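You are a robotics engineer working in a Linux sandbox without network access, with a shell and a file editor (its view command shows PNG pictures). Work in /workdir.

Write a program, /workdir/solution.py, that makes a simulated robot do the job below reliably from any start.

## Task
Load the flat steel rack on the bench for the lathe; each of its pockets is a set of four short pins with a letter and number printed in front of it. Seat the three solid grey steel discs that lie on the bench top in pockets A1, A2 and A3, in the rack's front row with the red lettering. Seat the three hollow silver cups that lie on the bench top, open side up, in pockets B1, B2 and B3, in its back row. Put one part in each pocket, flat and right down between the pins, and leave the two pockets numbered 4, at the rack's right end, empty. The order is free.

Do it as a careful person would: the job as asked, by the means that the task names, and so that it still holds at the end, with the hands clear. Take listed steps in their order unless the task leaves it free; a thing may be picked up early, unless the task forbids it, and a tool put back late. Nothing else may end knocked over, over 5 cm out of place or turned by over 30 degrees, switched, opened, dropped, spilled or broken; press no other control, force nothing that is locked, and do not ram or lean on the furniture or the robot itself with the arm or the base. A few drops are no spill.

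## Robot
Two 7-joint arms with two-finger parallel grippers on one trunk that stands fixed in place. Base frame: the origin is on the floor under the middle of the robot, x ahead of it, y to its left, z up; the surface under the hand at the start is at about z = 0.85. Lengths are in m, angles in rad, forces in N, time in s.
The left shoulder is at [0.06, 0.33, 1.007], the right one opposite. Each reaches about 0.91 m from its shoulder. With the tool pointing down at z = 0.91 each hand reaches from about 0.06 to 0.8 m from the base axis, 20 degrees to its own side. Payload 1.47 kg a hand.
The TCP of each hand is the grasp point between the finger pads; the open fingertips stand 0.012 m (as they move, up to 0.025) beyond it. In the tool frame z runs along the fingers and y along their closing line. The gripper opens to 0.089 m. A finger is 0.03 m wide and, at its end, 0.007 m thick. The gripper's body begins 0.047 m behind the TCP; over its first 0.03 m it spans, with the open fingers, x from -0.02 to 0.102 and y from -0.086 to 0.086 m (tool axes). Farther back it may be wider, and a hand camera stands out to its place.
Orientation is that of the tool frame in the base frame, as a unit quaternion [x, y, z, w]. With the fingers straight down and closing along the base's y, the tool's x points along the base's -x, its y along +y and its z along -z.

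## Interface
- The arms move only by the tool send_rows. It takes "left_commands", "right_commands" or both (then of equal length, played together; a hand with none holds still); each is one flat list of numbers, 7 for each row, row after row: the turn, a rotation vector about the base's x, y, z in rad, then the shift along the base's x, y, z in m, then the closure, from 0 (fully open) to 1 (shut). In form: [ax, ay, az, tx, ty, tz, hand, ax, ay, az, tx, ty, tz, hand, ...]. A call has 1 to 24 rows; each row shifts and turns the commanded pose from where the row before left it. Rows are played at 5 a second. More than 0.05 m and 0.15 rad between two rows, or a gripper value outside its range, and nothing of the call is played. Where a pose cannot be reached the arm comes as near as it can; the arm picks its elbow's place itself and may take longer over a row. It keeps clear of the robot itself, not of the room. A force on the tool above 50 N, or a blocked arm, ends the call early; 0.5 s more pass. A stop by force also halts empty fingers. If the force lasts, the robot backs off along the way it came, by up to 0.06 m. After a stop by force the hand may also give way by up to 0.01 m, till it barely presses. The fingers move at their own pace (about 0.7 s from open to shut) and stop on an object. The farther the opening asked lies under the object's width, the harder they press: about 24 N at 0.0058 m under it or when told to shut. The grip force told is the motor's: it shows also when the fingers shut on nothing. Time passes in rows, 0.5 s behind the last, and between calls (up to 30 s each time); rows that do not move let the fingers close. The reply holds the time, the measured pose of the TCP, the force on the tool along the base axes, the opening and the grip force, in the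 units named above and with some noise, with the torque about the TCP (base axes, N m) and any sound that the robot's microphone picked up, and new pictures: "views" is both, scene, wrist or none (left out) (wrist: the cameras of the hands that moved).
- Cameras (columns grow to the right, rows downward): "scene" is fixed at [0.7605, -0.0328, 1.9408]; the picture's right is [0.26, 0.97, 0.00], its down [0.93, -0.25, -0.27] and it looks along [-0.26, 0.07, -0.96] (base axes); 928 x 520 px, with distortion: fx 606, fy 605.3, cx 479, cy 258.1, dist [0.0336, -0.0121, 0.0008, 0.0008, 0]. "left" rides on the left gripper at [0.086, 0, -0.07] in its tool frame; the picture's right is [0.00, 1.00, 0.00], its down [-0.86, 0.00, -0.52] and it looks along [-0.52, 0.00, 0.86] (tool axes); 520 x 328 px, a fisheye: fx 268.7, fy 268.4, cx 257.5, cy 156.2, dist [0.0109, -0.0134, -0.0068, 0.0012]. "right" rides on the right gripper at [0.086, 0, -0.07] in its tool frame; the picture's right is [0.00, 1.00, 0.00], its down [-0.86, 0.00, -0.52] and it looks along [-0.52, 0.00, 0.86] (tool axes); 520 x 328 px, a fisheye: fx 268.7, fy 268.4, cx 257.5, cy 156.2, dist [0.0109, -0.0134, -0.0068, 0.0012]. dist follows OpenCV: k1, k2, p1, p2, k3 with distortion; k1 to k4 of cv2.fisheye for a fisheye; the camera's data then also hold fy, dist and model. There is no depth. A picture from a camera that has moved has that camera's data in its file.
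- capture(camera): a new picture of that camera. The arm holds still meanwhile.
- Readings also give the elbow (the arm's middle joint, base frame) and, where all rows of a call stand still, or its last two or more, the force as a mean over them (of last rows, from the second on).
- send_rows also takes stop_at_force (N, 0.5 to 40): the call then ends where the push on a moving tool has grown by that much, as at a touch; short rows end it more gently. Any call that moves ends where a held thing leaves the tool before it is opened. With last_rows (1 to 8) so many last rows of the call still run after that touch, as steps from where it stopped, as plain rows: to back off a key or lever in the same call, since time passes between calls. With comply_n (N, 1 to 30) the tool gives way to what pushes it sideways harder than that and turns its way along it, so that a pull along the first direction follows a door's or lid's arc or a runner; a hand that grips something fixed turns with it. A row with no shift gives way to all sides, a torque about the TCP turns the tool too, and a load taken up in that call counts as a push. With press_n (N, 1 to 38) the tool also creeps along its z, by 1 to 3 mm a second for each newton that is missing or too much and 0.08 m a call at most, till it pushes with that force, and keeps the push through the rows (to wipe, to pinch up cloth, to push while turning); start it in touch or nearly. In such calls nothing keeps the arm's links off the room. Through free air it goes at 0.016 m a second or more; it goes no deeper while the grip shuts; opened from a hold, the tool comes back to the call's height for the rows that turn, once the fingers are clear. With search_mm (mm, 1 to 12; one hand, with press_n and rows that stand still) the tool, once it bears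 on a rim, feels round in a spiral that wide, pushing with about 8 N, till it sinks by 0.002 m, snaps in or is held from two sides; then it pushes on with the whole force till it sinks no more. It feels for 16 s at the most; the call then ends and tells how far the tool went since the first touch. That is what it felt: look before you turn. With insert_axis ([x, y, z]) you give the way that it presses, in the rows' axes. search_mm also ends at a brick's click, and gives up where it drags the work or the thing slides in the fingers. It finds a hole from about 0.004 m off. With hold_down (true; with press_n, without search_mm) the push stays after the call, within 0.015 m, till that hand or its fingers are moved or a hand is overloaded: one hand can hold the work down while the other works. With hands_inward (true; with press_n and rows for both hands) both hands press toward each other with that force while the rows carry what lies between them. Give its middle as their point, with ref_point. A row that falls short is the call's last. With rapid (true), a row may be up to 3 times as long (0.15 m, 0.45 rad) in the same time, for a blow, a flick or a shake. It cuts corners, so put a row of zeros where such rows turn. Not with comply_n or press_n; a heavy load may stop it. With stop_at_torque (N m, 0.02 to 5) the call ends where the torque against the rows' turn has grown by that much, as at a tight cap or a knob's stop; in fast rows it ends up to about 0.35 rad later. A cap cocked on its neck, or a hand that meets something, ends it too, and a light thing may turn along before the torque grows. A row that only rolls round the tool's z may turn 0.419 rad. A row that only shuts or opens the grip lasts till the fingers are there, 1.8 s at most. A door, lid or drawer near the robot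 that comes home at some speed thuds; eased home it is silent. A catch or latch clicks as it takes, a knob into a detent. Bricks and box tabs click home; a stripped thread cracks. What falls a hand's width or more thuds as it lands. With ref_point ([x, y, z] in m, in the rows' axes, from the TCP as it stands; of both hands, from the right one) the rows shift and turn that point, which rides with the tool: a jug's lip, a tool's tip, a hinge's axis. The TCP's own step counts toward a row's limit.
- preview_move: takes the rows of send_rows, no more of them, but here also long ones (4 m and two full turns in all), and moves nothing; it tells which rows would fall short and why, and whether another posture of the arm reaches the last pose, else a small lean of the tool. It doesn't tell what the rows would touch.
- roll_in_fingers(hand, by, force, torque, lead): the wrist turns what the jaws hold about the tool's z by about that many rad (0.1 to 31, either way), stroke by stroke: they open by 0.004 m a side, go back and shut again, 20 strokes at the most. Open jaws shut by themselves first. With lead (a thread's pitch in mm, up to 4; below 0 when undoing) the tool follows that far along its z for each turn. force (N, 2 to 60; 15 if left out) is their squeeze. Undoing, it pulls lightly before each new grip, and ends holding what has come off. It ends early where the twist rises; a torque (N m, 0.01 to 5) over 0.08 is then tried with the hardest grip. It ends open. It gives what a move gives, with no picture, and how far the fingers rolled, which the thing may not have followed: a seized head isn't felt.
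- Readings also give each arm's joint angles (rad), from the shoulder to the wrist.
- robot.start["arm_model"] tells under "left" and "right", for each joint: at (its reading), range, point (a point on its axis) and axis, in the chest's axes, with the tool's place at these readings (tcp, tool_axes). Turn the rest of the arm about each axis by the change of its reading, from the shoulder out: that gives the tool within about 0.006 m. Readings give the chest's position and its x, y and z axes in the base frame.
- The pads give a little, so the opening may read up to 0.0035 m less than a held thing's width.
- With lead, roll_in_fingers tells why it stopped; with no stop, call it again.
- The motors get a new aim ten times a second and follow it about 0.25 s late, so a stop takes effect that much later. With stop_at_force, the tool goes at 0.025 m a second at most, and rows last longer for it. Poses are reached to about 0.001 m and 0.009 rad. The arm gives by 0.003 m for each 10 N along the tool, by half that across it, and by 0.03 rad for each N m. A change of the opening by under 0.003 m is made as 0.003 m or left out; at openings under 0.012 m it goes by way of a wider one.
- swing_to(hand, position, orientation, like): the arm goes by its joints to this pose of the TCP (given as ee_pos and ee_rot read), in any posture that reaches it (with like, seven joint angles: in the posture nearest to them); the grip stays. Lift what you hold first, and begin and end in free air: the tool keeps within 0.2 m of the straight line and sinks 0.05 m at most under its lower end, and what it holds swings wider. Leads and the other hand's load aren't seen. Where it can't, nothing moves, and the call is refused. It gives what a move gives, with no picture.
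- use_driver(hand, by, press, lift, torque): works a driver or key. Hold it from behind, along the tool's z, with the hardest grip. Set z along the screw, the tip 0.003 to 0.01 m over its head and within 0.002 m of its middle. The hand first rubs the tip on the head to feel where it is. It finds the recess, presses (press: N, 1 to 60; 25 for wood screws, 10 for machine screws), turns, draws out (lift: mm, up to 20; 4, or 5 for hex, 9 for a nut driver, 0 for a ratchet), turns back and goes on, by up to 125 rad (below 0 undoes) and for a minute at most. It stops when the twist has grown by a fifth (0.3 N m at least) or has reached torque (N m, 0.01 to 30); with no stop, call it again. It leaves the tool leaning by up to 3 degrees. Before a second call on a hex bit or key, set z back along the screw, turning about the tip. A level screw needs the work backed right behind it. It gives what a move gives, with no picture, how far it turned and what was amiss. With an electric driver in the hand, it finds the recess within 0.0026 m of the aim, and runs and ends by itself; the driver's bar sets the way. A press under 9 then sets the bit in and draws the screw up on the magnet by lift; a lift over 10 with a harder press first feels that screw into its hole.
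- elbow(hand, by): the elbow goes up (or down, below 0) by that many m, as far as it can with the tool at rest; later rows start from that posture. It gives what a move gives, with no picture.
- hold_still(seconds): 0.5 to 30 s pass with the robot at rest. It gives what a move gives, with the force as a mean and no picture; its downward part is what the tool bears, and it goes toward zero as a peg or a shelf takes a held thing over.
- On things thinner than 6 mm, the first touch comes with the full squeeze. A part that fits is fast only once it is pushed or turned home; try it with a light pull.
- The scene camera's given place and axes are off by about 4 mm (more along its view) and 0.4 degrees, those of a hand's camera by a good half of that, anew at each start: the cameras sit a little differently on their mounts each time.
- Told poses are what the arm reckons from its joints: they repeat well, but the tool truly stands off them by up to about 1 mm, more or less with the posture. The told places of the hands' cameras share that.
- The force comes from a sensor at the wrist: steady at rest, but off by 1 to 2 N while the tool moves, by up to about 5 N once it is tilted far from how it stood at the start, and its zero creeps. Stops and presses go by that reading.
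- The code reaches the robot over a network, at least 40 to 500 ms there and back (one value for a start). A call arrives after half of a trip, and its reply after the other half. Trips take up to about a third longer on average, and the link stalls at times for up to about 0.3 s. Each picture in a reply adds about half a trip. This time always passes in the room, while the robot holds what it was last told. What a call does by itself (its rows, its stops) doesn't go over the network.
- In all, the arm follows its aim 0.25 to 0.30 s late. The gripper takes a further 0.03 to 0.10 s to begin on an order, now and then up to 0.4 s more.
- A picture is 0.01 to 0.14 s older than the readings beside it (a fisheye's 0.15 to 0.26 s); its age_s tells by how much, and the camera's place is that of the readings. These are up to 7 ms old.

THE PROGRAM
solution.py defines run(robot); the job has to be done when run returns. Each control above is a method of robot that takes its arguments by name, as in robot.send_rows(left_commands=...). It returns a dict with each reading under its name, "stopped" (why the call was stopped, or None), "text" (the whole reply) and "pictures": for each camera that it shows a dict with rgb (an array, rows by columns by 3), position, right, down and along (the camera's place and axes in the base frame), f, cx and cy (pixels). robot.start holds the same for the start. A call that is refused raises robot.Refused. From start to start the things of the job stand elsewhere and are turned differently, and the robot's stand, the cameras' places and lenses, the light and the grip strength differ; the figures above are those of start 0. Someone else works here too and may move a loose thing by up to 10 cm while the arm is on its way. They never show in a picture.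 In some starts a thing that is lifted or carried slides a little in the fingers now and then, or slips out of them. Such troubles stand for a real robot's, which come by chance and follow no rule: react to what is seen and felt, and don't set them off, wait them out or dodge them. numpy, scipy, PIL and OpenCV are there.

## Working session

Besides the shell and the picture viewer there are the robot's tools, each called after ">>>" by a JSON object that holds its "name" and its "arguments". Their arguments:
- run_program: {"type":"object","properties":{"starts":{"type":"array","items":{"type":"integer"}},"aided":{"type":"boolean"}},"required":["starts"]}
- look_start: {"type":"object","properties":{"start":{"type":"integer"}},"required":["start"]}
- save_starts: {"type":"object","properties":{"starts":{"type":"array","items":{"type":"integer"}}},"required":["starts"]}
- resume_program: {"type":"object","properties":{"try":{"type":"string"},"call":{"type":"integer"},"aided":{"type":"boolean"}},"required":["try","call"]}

Start 0 reads:
clock: 0.0
left_ee_pos: [0.4048, 0.5337, 1.0516]
left_ee_rot: [-0.002, 1.0, -0.001, 0.0]
left_force: [0.0, 0.0, 0.0]
left_torque: [0.0, 0.0, 0.0]
left_grip_width: 0.0888
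left_gripper_force: 0.1
left_joint angles: [-0.873, -0.281, 0.295, 2.073, 0.084, 1.339, 2.536]
left_elbow: [0.051, 0.2951, 1.302]
right_ee_pos: [0.3382, -0.1976, 1.1533]
right_ee_rot: [0.001, 1.0, 0.0, 0.0]
right_force: [0.0, 0.0, 0.0]
right_torque: [0.0, 0.0, 0.0]
right_grip_width: 0.0888
right_gripper_force: 0.0
right_joint angles: [1.136, -0.604, -0.433, 1.977, -0.243, 1.717, -2.405]
right_elbow: [0.0261, -0.4549, 1.2748]
chest position: [0.0002, 0.0002, 1.0071]
chest axes: [[1.0, -0.0002, 0.0], [0.0002, 1.0, 0.0], [0.0, 0.0, 1.0]]
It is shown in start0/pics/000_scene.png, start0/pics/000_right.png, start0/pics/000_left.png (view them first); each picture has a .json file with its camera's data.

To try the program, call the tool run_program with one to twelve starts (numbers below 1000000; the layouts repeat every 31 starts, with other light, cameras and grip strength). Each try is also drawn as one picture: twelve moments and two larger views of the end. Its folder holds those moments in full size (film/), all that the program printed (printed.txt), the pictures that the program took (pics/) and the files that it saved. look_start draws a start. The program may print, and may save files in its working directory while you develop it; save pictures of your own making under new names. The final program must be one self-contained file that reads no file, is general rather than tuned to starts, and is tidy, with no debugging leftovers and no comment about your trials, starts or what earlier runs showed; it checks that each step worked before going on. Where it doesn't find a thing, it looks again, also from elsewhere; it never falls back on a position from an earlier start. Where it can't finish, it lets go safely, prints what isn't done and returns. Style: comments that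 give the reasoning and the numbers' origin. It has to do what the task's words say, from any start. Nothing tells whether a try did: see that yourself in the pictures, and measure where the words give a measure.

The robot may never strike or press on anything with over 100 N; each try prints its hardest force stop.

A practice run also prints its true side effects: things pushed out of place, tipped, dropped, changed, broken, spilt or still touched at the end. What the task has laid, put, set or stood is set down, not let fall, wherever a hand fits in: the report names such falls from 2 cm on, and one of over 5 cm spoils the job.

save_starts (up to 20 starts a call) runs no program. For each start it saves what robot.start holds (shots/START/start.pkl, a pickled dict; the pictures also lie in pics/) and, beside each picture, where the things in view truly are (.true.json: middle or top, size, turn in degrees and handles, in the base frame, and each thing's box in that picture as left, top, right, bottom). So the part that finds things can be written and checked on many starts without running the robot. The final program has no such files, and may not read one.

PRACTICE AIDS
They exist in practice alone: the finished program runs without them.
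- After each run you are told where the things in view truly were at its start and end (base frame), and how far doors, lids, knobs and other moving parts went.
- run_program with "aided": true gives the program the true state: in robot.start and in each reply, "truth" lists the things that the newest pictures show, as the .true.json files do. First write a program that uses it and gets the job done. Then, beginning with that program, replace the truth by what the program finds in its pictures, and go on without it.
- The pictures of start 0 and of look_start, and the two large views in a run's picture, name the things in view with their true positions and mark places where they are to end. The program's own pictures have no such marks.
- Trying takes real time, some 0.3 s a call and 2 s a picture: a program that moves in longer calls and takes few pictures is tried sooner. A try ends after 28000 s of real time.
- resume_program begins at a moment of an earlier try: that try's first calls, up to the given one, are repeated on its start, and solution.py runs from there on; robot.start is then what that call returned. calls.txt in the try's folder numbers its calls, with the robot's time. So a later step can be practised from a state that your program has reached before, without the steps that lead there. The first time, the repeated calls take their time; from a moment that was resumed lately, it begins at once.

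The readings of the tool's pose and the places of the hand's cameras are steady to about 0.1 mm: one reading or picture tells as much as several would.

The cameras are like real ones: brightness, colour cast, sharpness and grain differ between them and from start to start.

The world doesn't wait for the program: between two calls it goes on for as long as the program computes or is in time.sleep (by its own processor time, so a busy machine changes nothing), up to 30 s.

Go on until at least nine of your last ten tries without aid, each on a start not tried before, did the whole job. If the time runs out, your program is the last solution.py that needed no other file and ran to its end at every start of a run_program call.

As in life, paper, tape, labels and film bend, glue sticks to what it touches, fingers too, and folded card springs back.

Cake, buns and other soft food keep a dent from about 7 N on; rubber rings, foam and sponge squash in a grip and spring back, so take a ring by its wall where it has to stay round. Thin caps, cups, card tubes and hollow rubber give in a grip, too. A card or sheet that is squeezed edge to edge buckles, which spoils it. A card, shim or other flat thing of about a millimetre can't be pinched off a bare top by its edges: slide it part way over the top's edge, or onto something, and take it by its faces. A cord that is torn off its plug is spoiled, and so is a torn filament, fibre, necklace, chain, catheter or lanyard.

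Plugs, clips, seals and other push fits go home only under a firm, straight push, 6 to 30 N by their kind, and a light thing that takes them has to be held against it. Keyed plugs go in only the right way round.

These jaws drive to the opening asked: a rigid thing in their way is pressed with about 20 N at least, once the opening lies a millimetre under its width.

View /workdir/start0/pics/000_scene.png

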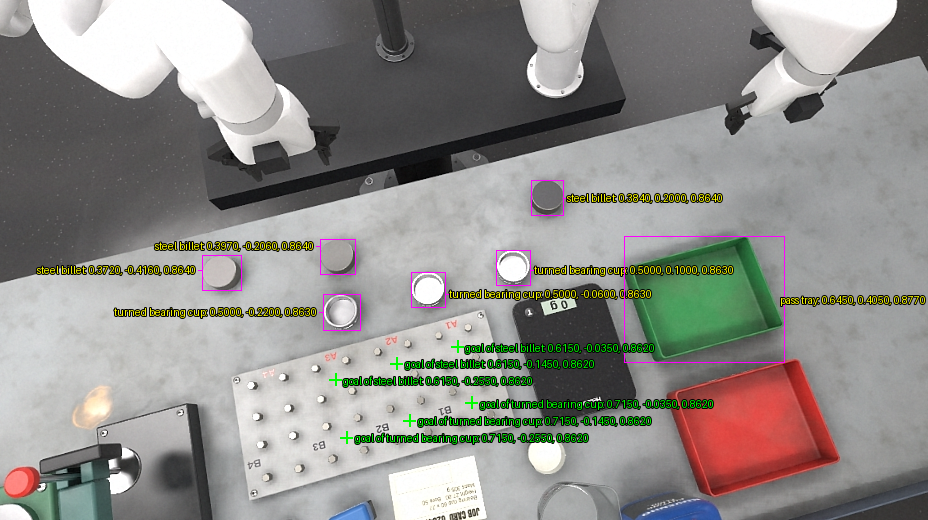

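View /workdir/start0/pics/000_right.png

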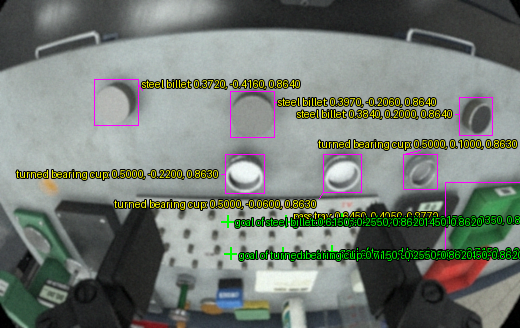

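View /workdir/start0/pics/000_left.png

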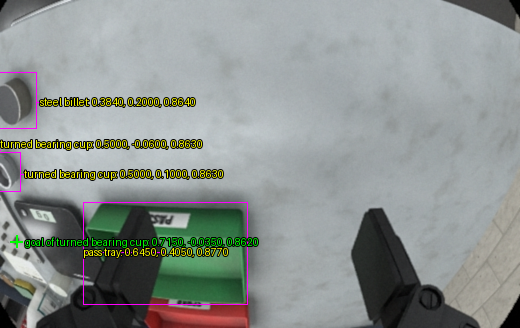

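```bash
cd /workdir; ls -laR . | head -50; for f in start0/pics/*.json; do echo $f; cat $f; echo; done; nproc; python3 -c "import cv2, numpy, scipy; print(cv2.__version__, numpy.__version__, scipy.__version__)"; python3 --version
```

```text
.:
total 16
drwxr-xr-x  4 agent agent 4096 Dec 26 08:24 .
drwxr-xr-x 22 root  root  4096 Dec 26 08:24 ..
drwxr-xr-x  2 agent agent 4096 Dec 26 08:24 pics
drwxr-xr-x  3 agent agent 4096 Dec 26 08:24 start0

./pics:
total 8
drwxr-xr-x 2 agent agent 4096 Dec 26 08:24 .
drwxr-xr-x 4 agent agent 4096 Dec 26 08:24 ..

./start0:
total 12
drwxr-xr-x 3 agent agent 4096 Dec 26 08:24 .
drwxr-xr-x 4 agent agent 4096 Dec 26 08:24 ..
drwxr-xr-x 2 agent agent 4096 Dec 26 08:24 pics

./start0/pics:
total 1172
drwxr-xr-x 2 agent agent   4096 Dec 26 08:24 .
drwxr-xr-x 3 agent agent   4096 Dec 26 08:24 ..
-rw-r--r-- 1 agent agent    273 Jan  1  1970 000_left.json
-rw-r--r-- 1 agent agent 223570 Jan  1  1970 000_left.png
-rw-r--r-- 1 agent agent    273 Jan  1  1970 000_right.json
-rw-r--r-- 1 agent agent 272636 Jan  1  1970 000_right.png
-rw-r--r-- 1 agent agent    276 Jan  1  1970 000_scene.json
-rw-r--r-- 1 agent agent 677065 Jan  1  1970 000_scene.png
start0/pics/000_left.json
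{"position": [0.3189, 0.5335, 1.1222], "right": [-0.0048, 1.0, -0.0002], "down": [0.8557, 0.0042, 0.5175], "along": [0.5175, 0.0023, -0.8557], "f": 268.7, "cx": 257.5, "cy": 156.2, "fy": 268.4, "dist": [0.0109, -0.0134, -0.0068, 0.0012], "model": "fisheye", "age_s": 0.216}
start0/pics/000_right.json
{"position": [0.2528, -0.1977, 1.2239], "right": [0.0004, 1.0, 0.0024], "down": [0.8557, -0.0016, 0.5174], "along": [0.5174, 0.0018, -0.8557], "f": 268.7, "cx": 257.5, "cy": 156.2, "fy": 268.4, "dist": [0.0109, -0.0134, -0.0068, 0.0012], "model": "fisheye", "age_s": 0.249}
start0/pics/000_scene.json
{"position": [0.7605, -0.0328, 1.9408], "right": [0.2581, 0.9661, 0.0], "down": [0.9296, -0.2483, -0.2725], "along": [-0.2633, 0.0703, -0.9621], "f": 606.0, "cx": 479.0, "cy": 258.1, "fy": 605.3, "dist": [0.0336, -0.0121, 0.0008, 0.0008, 0], "model": "radial", "age_s": 0.052}
2
4.12.0 2.3.5 1.16.1
Python 3.13.15
```

>>> {"name": "save_starts", "arguments": {"starts": [0,1,2,3,4,5,6,7,8,9,10,11,12,13,14,15,16,17,18,19]}}

```text
shots/0: start.pkl, pics/000_scene.true.json, pics/000_right.true.json, pics/000_left.true.json
shots/1: start.pkl, pics/000_scene.true.json, pics/000_right.true.json, pics/000_left.true.json
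shots/2: start.pkl, pics/000_scene.true.json, pics/000_right.true.json, pics/000_left.true.json
shots/3: start.pkl, pics/000_scene.true.json, pics/000_right.true.json, pics/000_left.true.json
shots/4: start.pkl, pics/000_scene.true.json, pics/000_right.true.json, pics/000_left.true.json
shots/5: start.pkl, pics/000_scene.true.json, pics/000_right.true.json, pics/000_left.true.json
shots/6: start.pkl, pics/000_scene.true.json, pics/000_right.true.json, pics/000_left.true.json
shots/7: start.pkl, pics/000_scene.true.json, pics/000_right.true.json, pics/000_left.true.json
shots/8: start.pkl, pics/000_scene.true.json, pics/000_right.true.json, pics/000_left.true.json
shots/9: start.pkl, pics/000_scene.true.json, pics/000_right.true.json, pics/000_left.true.json
shots/10: start.pkl, pics/000_scene.true.json, pics/000_right.true.json, pics/000_left.true.json
shots/11: start.pkl, pics/000_scene.true.json, pics/000_right.true.json, pics/000_left.true.json
shots/12: start.pkl, pics/000_scene.true.json, pics/000_right.true.json, pics/000_left.true.json
shots/13: start.pkl, pics/000_scene.true.json, pics/000_right.true.json, pics/000_left.true.json
shots/14: start.pkl, pics/000_scene.true.json, pics/000_right.true.json, pics/000_left.true.json
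shots/15: start.pkl, pics/000_scene.true.json, pics/000_right.true.json, pics/000_left.true.json
shots/16: start.pkl, pics/000_scene.true.json, pics/000_right.true.json, pics/000_left.true.json
shots/17: start.pkl, pics/000_scene.true.json, pics/000_right.true.json, pics/000_left.true.json
shots/18: start.pkl, pics/000_scene.true.json, pics/000_right.true.json, pics/000_left.true.json
shots/19: start.pkl, pics/000_scene.true.json, pics/000_right.true.json, pics/000_left.true.json
```

```bash
cd /workdir; ls shots/0 shots/0/pics; cat shots/0/pics/000_scene.true.json; echo; cat shots/1/pics/000_scene.true.json; echo; python3 -c "
import pickle
d=pickle.load(open('shots/0/start.pkl','rb'))
for k,v in d.items():
    if k=='pictures':
        for c,p in v.items(): print(c,{a:(b.shape if a=='rgb' else b) for a,b in p.items()})
    else: print(repr(k),v)
"
```

```text
shots/0:
pics
start.pkl

shots/0/pics:
000_left.json
000_left.png
000_left.true.json
000_right.json
000_right.png
000_right.true.json
000_scene.json
000_scene.png
000_scene.true.json
{"time_s": 0.0, "things": [{"name": "turned bearing cup", "centre": [0.5, 0.1, 0.863], "size": [0.06, 0.06, 0.027], "yaw": -90.0, "tilt": 0, "foot_top_z": [0.85, 0.877], "box": [496, 250, 530, 285]}, {"name": "rack pocket b1", "top": [0.715, -0.035, 0.862], "size": [0.064, 0.064], "yaw": -90.0}, {"name": "turned bearing cup", "centre": [0.5, -0.06, 0.863], "size": [0.06, 0.06, 0.027], "yaw": -90.0, "tilt": 0, "foot_top_z": [0.85, 0.877], "box": [411, 272, 445, 307]}, {"name": "rack pocket b2", "top": [0.715, -0.145, 0.862], "size": [0.064, 0.064], "yaw": -90.0}, {"name": "turned bearing cup", "centre": [0.5, -0.22, 0.863], "size": [0.06, 0.06, 0.027], "yaw": -90.0, "tilt": 0, "foot_top_z": [0.85, 0.877], "box": [323, 294, 360, 330]},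 {"name": "rack pocket b3", "top": [0.715, -0.255, 0.862], "size": [0.064, 0.064], "yaw": -90.0}, {"name": "steel billet", "centre": [0.384, 0.2, 0.864], "size": [0.06, 0.06, 0.028], "yaw": 121.0, "tilt": 0, "foot_top_z": [0.85, 0.878], "box": [531, 180, 563, 215]}, {"name": "rack pocket a1", "top": [0.615, -0.035, 0.862], "size": [0.064, 0.064], "yaw": -90.0}, {"name": "steel billet", "centre": [0.397, -0.206, 0.864], "size": [0.06, 0.06, 0.028], "yaw": 171.0, "tilt": 0, "foot_top_z": [0.85, 0.878], "box": [320, 239, 355, 274]}, {"name": "rack pocket a2", "top": [0.615, -0.145, 0.862], "size": [0.064, 0.064], "yaw": -90.0}, {"name": "steel billet", "centre": [0.372, -0.416, 0.864], "size": [0.06, 0.06, 0.028], "yaw": 135.0, "tilt": 0, "foot_top_z": [0.85, 0.878], "box": [202, 255, 241, 290]}, {"name": "rack pocket a3", "top": [0.615, -0.255, 0.862], "size": [0.064, 0.064], "yaw": -90.0}, {"name": "pass tray", "centre": [0.645, 0.405, 0.877], "size": [0.22, 0.17, 0.055], "yaw": -90.0, "tilt": 0, "foot_top_z": [0.85, 0.905], "box": [624, 236, 784, 362]}]}
{"time_s": 0.0, "things": [{"name": "turned bearing cup", "centre": [0.55, 0.2, 0.863], "size": [0.06, 0.06, 0.027], "yaw": -90.0, "tilt": 0, "foot_top_z": [0.85, 0.877], "box": [330, 365, 368, 402]}, {"name": "rack pocket b1", "top": [0.765, 0.065, 0.862], "size": [0.064, 0.064], "yaw": -90.0}, {"name": "turned bearing cup", "centre": [0.55, 0.04, 0.863], "size": [0.06, 0.06, 0.027], "yaw": -90.0, "tilt": 0, "foot_top_z": [0.85, 0.877], "box": [405, 304, 441, 341]}, {"name": "rack pocket b2", "top": [0.765, -0.045, 0.862], "size": [0.064, 0.064], "yaw": -90.0}, {"name": "turned bearing cup", "centre": [0.55, -0.12, 0.863], "size": [0.06, 0.06, 0.027], "yaw": -90.0, "tilt": 0, "foot_top_z": [0.85, 0.877], "box": [475, 247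, 509, 283]}, {"name": "rack pocket b3", "top": [0.765, -0.155, 0.862], "size": [0.064, 0.064], "yaw": -90.0}, {"name": "steel billet", "centre": [0.552, 0.306, 0.864], "size": [0.06, 0.06, 0.028], "yaw": -128.0, "tilt": 0, "foot_top_z": [0.85, 0.878], "box": [276, 406, 317, 445]}, {"name": "rack pocket a1", "top": [0.665, 0.065, 0.862], "size": [0.064, 0.064], "yaw": -90.0}, {"name": "steel billet", "centre": [0.472, -0.205, 0.864], "size": [0.06, 0.06, 0.028], "yaw": -167.0, "tilt": 0, "foot_top_z": [0.85, 0.878], "box": [539, 249, 575, 285]}, {"name": "rack pocket a2", "top": [0.665, -0.045, 0.862], "size": [0.064, 0.064], "yaw": -90.0}, {"name": "steel billet", "centre": [0.557, -0.27, 0.864], "size": [0.06, 0.06, 0.028], "yaw": -91.0, "tilt": 0, "foot_top_z": [0.85, 0.878], "box": [535, 193, 569, 228]}, {"name": "rack pocket a3", "top": [0.665, -0.155, 0.862], "size": [0.064, 0.064], "yaw": -90.0}, {"name": "parts scale tare button", "centre": [0.639, 0.205, 0.869], "handles": [[0.639, 0.205, 0.871]], "moves": "slides", "axis": [0.0, 0.0, -1.0], "now": -0.0, "shut_open": [0.0, 0.002], "box": [309, 339, 320, 350]}]}
'stopped' None
'text' clock: 0.0
left_ee_pos: [0.4048, 0.5337, 1.0516]
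left_ee_rot: [-0.002, 1.0, -0.001, 0.0]
left_force: [0.0, 0.0, 0.0]
left_torque: [0.0, 0.0, 0.0]
left_grip_width: 0.0888
left_gripper_force: 0.1
left_joint angles: [-0.873, -0.281, 0.295, 2.073, 0.084, 1.339, 2.536]
left_elbow: [0.051, 0.2951, 1.302]
right_ee_pos: [0.3382, -0.1976, 1.1533]
right_ee_rot: [0.001, 1.0, 0.0, 0.0]
right_force: [0.0, 0.0, 0.0]
right_torque: [0.0, 0.0, 0.0]
right_grip_width: 0.0888
right_gripper_force: 0.0
right_joint angles: [1.136, -0.604, -0.433, 1.977, -0.243, 1.717, -2.405]
right_elbow: [0.0261, -0.4549, 1.2748]
chest position: [0.0002, 0.0002, 1.0071]
chest axes: [[1.0, -0.0002, 0.0], [0.0002, 1.0, 0.0], [0.0, 0.0, 1.0]]
'clock' 0.0
'left_ee_pos' [0.4048, 0.5337, 1.0516]
'left_ee_rot' [-0.002, 1.0, -0.001, 0.0]
'left_force' [0.0, 0.0, 0.0]
'left_torque' [0.0, 0.0, 0.0]
'left_grip_width' 0.0888
'left_gripper_force' 0.1
'left_joint angles' [-0.873, -0.281, 0.295, 2.073, 0.084, 1.339, 2.536]
'left_elbow' [0.051, 0.2951, 1.302]
'right_ee_pos' [0.3382, -0.1976, 1.1533]
'right_ee_rot' [0.001, 1.0, 0.0, 0.0]
'right_force' [0.0, 0.0, 0.0]
'right_torque' [0.0, 0.0, 0.0]
'right_grip_width' 0.0888
'right_gripper_force' 0.0
'right_joint angles' [1.136, -0.604, -0.433, 1.977, -0.243, 1.717, -2.405]
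'right_elbow' [0.0261, -0.4549, 1.2748]
'chest position' [0.0002, 0.0002, 1.0071]
'chest axes' [[1.0, -0.0002, 0.0], [0.0002, 1.0, 0.0], [0.0, 0.0, 1.0]]
scene {'position': array([ 0.7605, -0.0328,  1.9408]), 'right': array([0.2581, 0.9661, 0.    ]), 'down': array([ 0.9296, -0.2483, -0.2725]), 'along': array([-0.2633,  0.0703, -0.9621]), 'f': 606.0, 'cx': 479.0, 'cy': 258.1, 'fy': 605.3, 'dist': array([ 0.0336, -0.0121,  0.0008,  0.0008,  0.    ]), 'model': 'radial', 'age_s': 0.052, 'rgb': (520, 928, 3)}
right {'position': array([ 0.2528, -0.1977,  1.2239]), 'right': array([4.0e-04, 1.0e+00, 2.4e-03]), 'down': array([ 0.8557, -0.0016,  0.5174]), 'along': array([ 0.5174,  0.0018, -0.8557]), 'f': 268.7, 'cx': 257.5, 'cy': 156.2, 'fy': 268.4, 'dist': array([ 0.0109, -0.0134, -0.0068,  0.0012]), 'model': 'fisheye', 'age_s': 0.249, 'rgb': (328, 520, 3)}
left {'position': array([0.3189, 0.5335, 1.1222]), 'right': array([-4.8e-03,  1.0e+00, -2.0e-04]), 'down': array([0.8557, 0.0042, 0.5175]), 'along': array([ 0.5175,  0.0023, -0.8557]), 'f': 268.7, 'cx': 257.5, 'cy': 156.2, 'fy': 268.4, 'dist': array([ 0.0109, -0.0134, -0.0068,  0.0012]), 'model': 'fisheye', 'age_s': 0.216, 'rgb': (328, 520, 3)}
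'arm_model' {'left': {'at': [-0.87319, -0.28082, 0.29426, 2.07415, 0.08412, 1.33797, 2.53649], 'range': [[-3.05433, 3.05433], [-2.02458, 2.05949], [-3.05433, 3.05433], [-0.05236, 3.15905], [-3.05433, 3.05433], [-1.65806, 3.10669], [-3.05433, 3.05433]], 'point': [[0.06, 0.33, 0.0], [0.06, 0.33, 0.0], [0.0078, 0.2678, 0.2815], [0.0505, 0.295, 0.2954], [0.3421, 0.4906, 0.2915], [0.3421, 0.4906, 0.2915], [0.4045, 0.5339, 0.1944]], 'axis': [[0.0, 0.0, -1.0], [-0.7664, 0.6424, 0.0], [0.1781, 0.2125, -0.9608], [-0.5545, 0.8283, 0.0804], [-0.798, -0.5566, 0.231], [-0.5723, 0.82, -0.0013], [-0.0005, 0.0013, 1.0]], 'slides': [False, False, False, False, False, False, False], 'tcp': [0.4046, 0.5338, 0.0446], 'tool_axes': [[-1.0, -0.0042, -0.0005], [-0.0042, 1.0, -0.0013], [0.0005, -0.0013, -1.0]]}, 'right': {'at': [1.13569, -0.60388, -0.43354, 1.97763, -0.24278, 1.71828, -2.40541], 'range': [[-3.05433, 3.05433], [-2.02458, 2.05949], [-3.05433, 3.05433], [-0.05236, 3.15905], [-3.05433, 3.05433], [-1.65806, 3.10669], [-3.05433, 3.05433]], 'point': [[0.06, -0.33, 0.0], [0.06, -0.33, 0.0], [-0.0101, -0.4809, 0.2412], [0.0264, -0.4546, 0.2682], [0.282, -0.2487, 0.3931], [0.282, -0.2487, 0.3931], [0.3384, -0.1976, 0.2962]], 'axis': [[0.0, 0.0, 1.0], [-0.9068, 0.4215, 0.0], [-0.2393, -0.5149, 0.8232], [-0.6773, 0.696, 0.2385], [0.7336, 0.6633, 0.1475], [-0.6707, 0.7417, 0.0006], [0.0, 0.0009, -1.0]], 'slides': [False, False, False, False, False, False, False], 'tcp': [0.3383, -0.1975, 0.1464], 'tool_axes': [[-1.0, 0.001, 0.0], [0.001, 1.0, 0.0009], [0.0, 0.0009, -1.0]]}}
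```

View /workdir/shots/0/pics/000_scene.png

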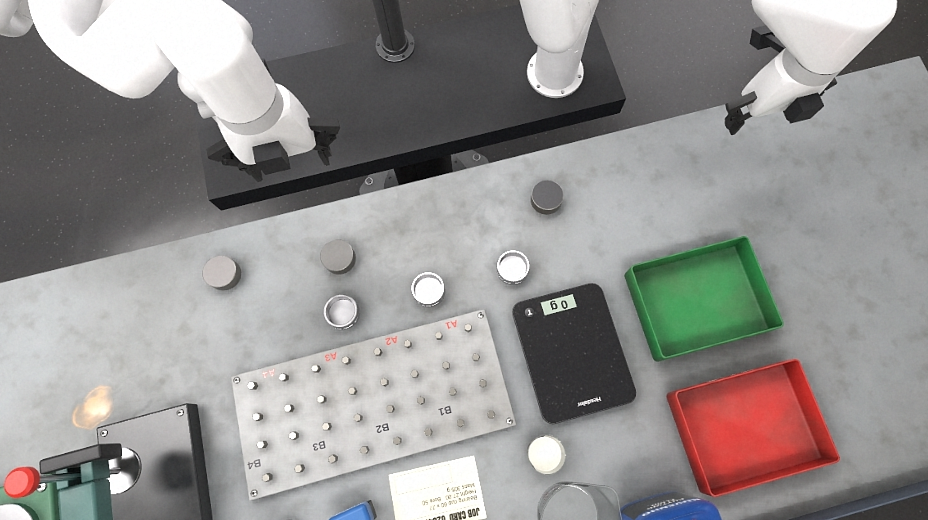

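>>> {"name": "save_starts", "arguments": {"starts": [20,21,22,23,24,25,26,27,28,29,30,31,32,33,34,35,36,37,38,39]}}

```text
shots/20: start.pkl, pics/000_scene.true.json, pics/000_right.true.json, pics/000_left.true.json
shots/21: start.pkl, pics/000_scene.true.json, pics/000_right.true.json, pics/000_left.true.json
shots/22: start.pkl, pics/000_scene.true.json, pics/000_right.true.json, pics/000_left.true.json
shots/23: start.pkl, pics/000_scene.true.json, pics/000_right.true.json, pics/000_left.true.json
shots/24: start.pkl, pics/000_scene.true.json, pics/000_right.true.json, pics/000_left.true.json
shots/25: start.pkl, pics/000_scene.true.json, pics/000_right.true.json, pics/000_left.true.json
shots/26: start.pkl, pics/000_scene.true.json, pics/000_right.true.json, pics/000_left.true.json
shots/27: start.pkl, pics/000_scene.true.json, pics/000_right.true.json, pics/000_left.true.json
shots/28: start.pkl, pics/000_scene.true.json, pics/000_right.true.json, pics/000_left.true.json
shots/29: start.pkl, pics/000_scene.true.json, pics/000_right.true.json, pics/000_left.true.json
shots/30: start.pkl, pics/000_scene.true.json, pics/000_right.true.json, pics/000_left.true.json
shots/31: start.pkl, pics/000_scene.true.json, pics/000_right.true.json, pics/000_left.true.json
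shots/32: start.pkl, pics/000_scene.true.json, pics/000_right.true.json, pics/000_left.true.json
shots/33: start.pkl, pics/000_scene.true.json, pics/000_right.true.json, pics/000_left.true.json
shots/34: start.pkl, pics/000_scene.true.json, pics/000_right.true.json, pics/000_left.true.json
shots/35: start.pkl, pics/000_scene.true.json, pics/000_right.true.json, pics/000_left.true.json
shots/36: start.pkl, pics/000_scene.true.json, pics/000_right.true.json, pics/000_left.true.json
shots/37: start.pkl, pics/000_scene.true.json, pics/000_right.true.json, pics/000_left.true.json
shots/38: start.pkl, pics/000_scene.true.json, pics/000_right.true.json, pics/000_left.true.json
shots/39: start.pkl, pics/000_scene.true.json, pics/000_right.true.json, pics/000_left.true.json
```

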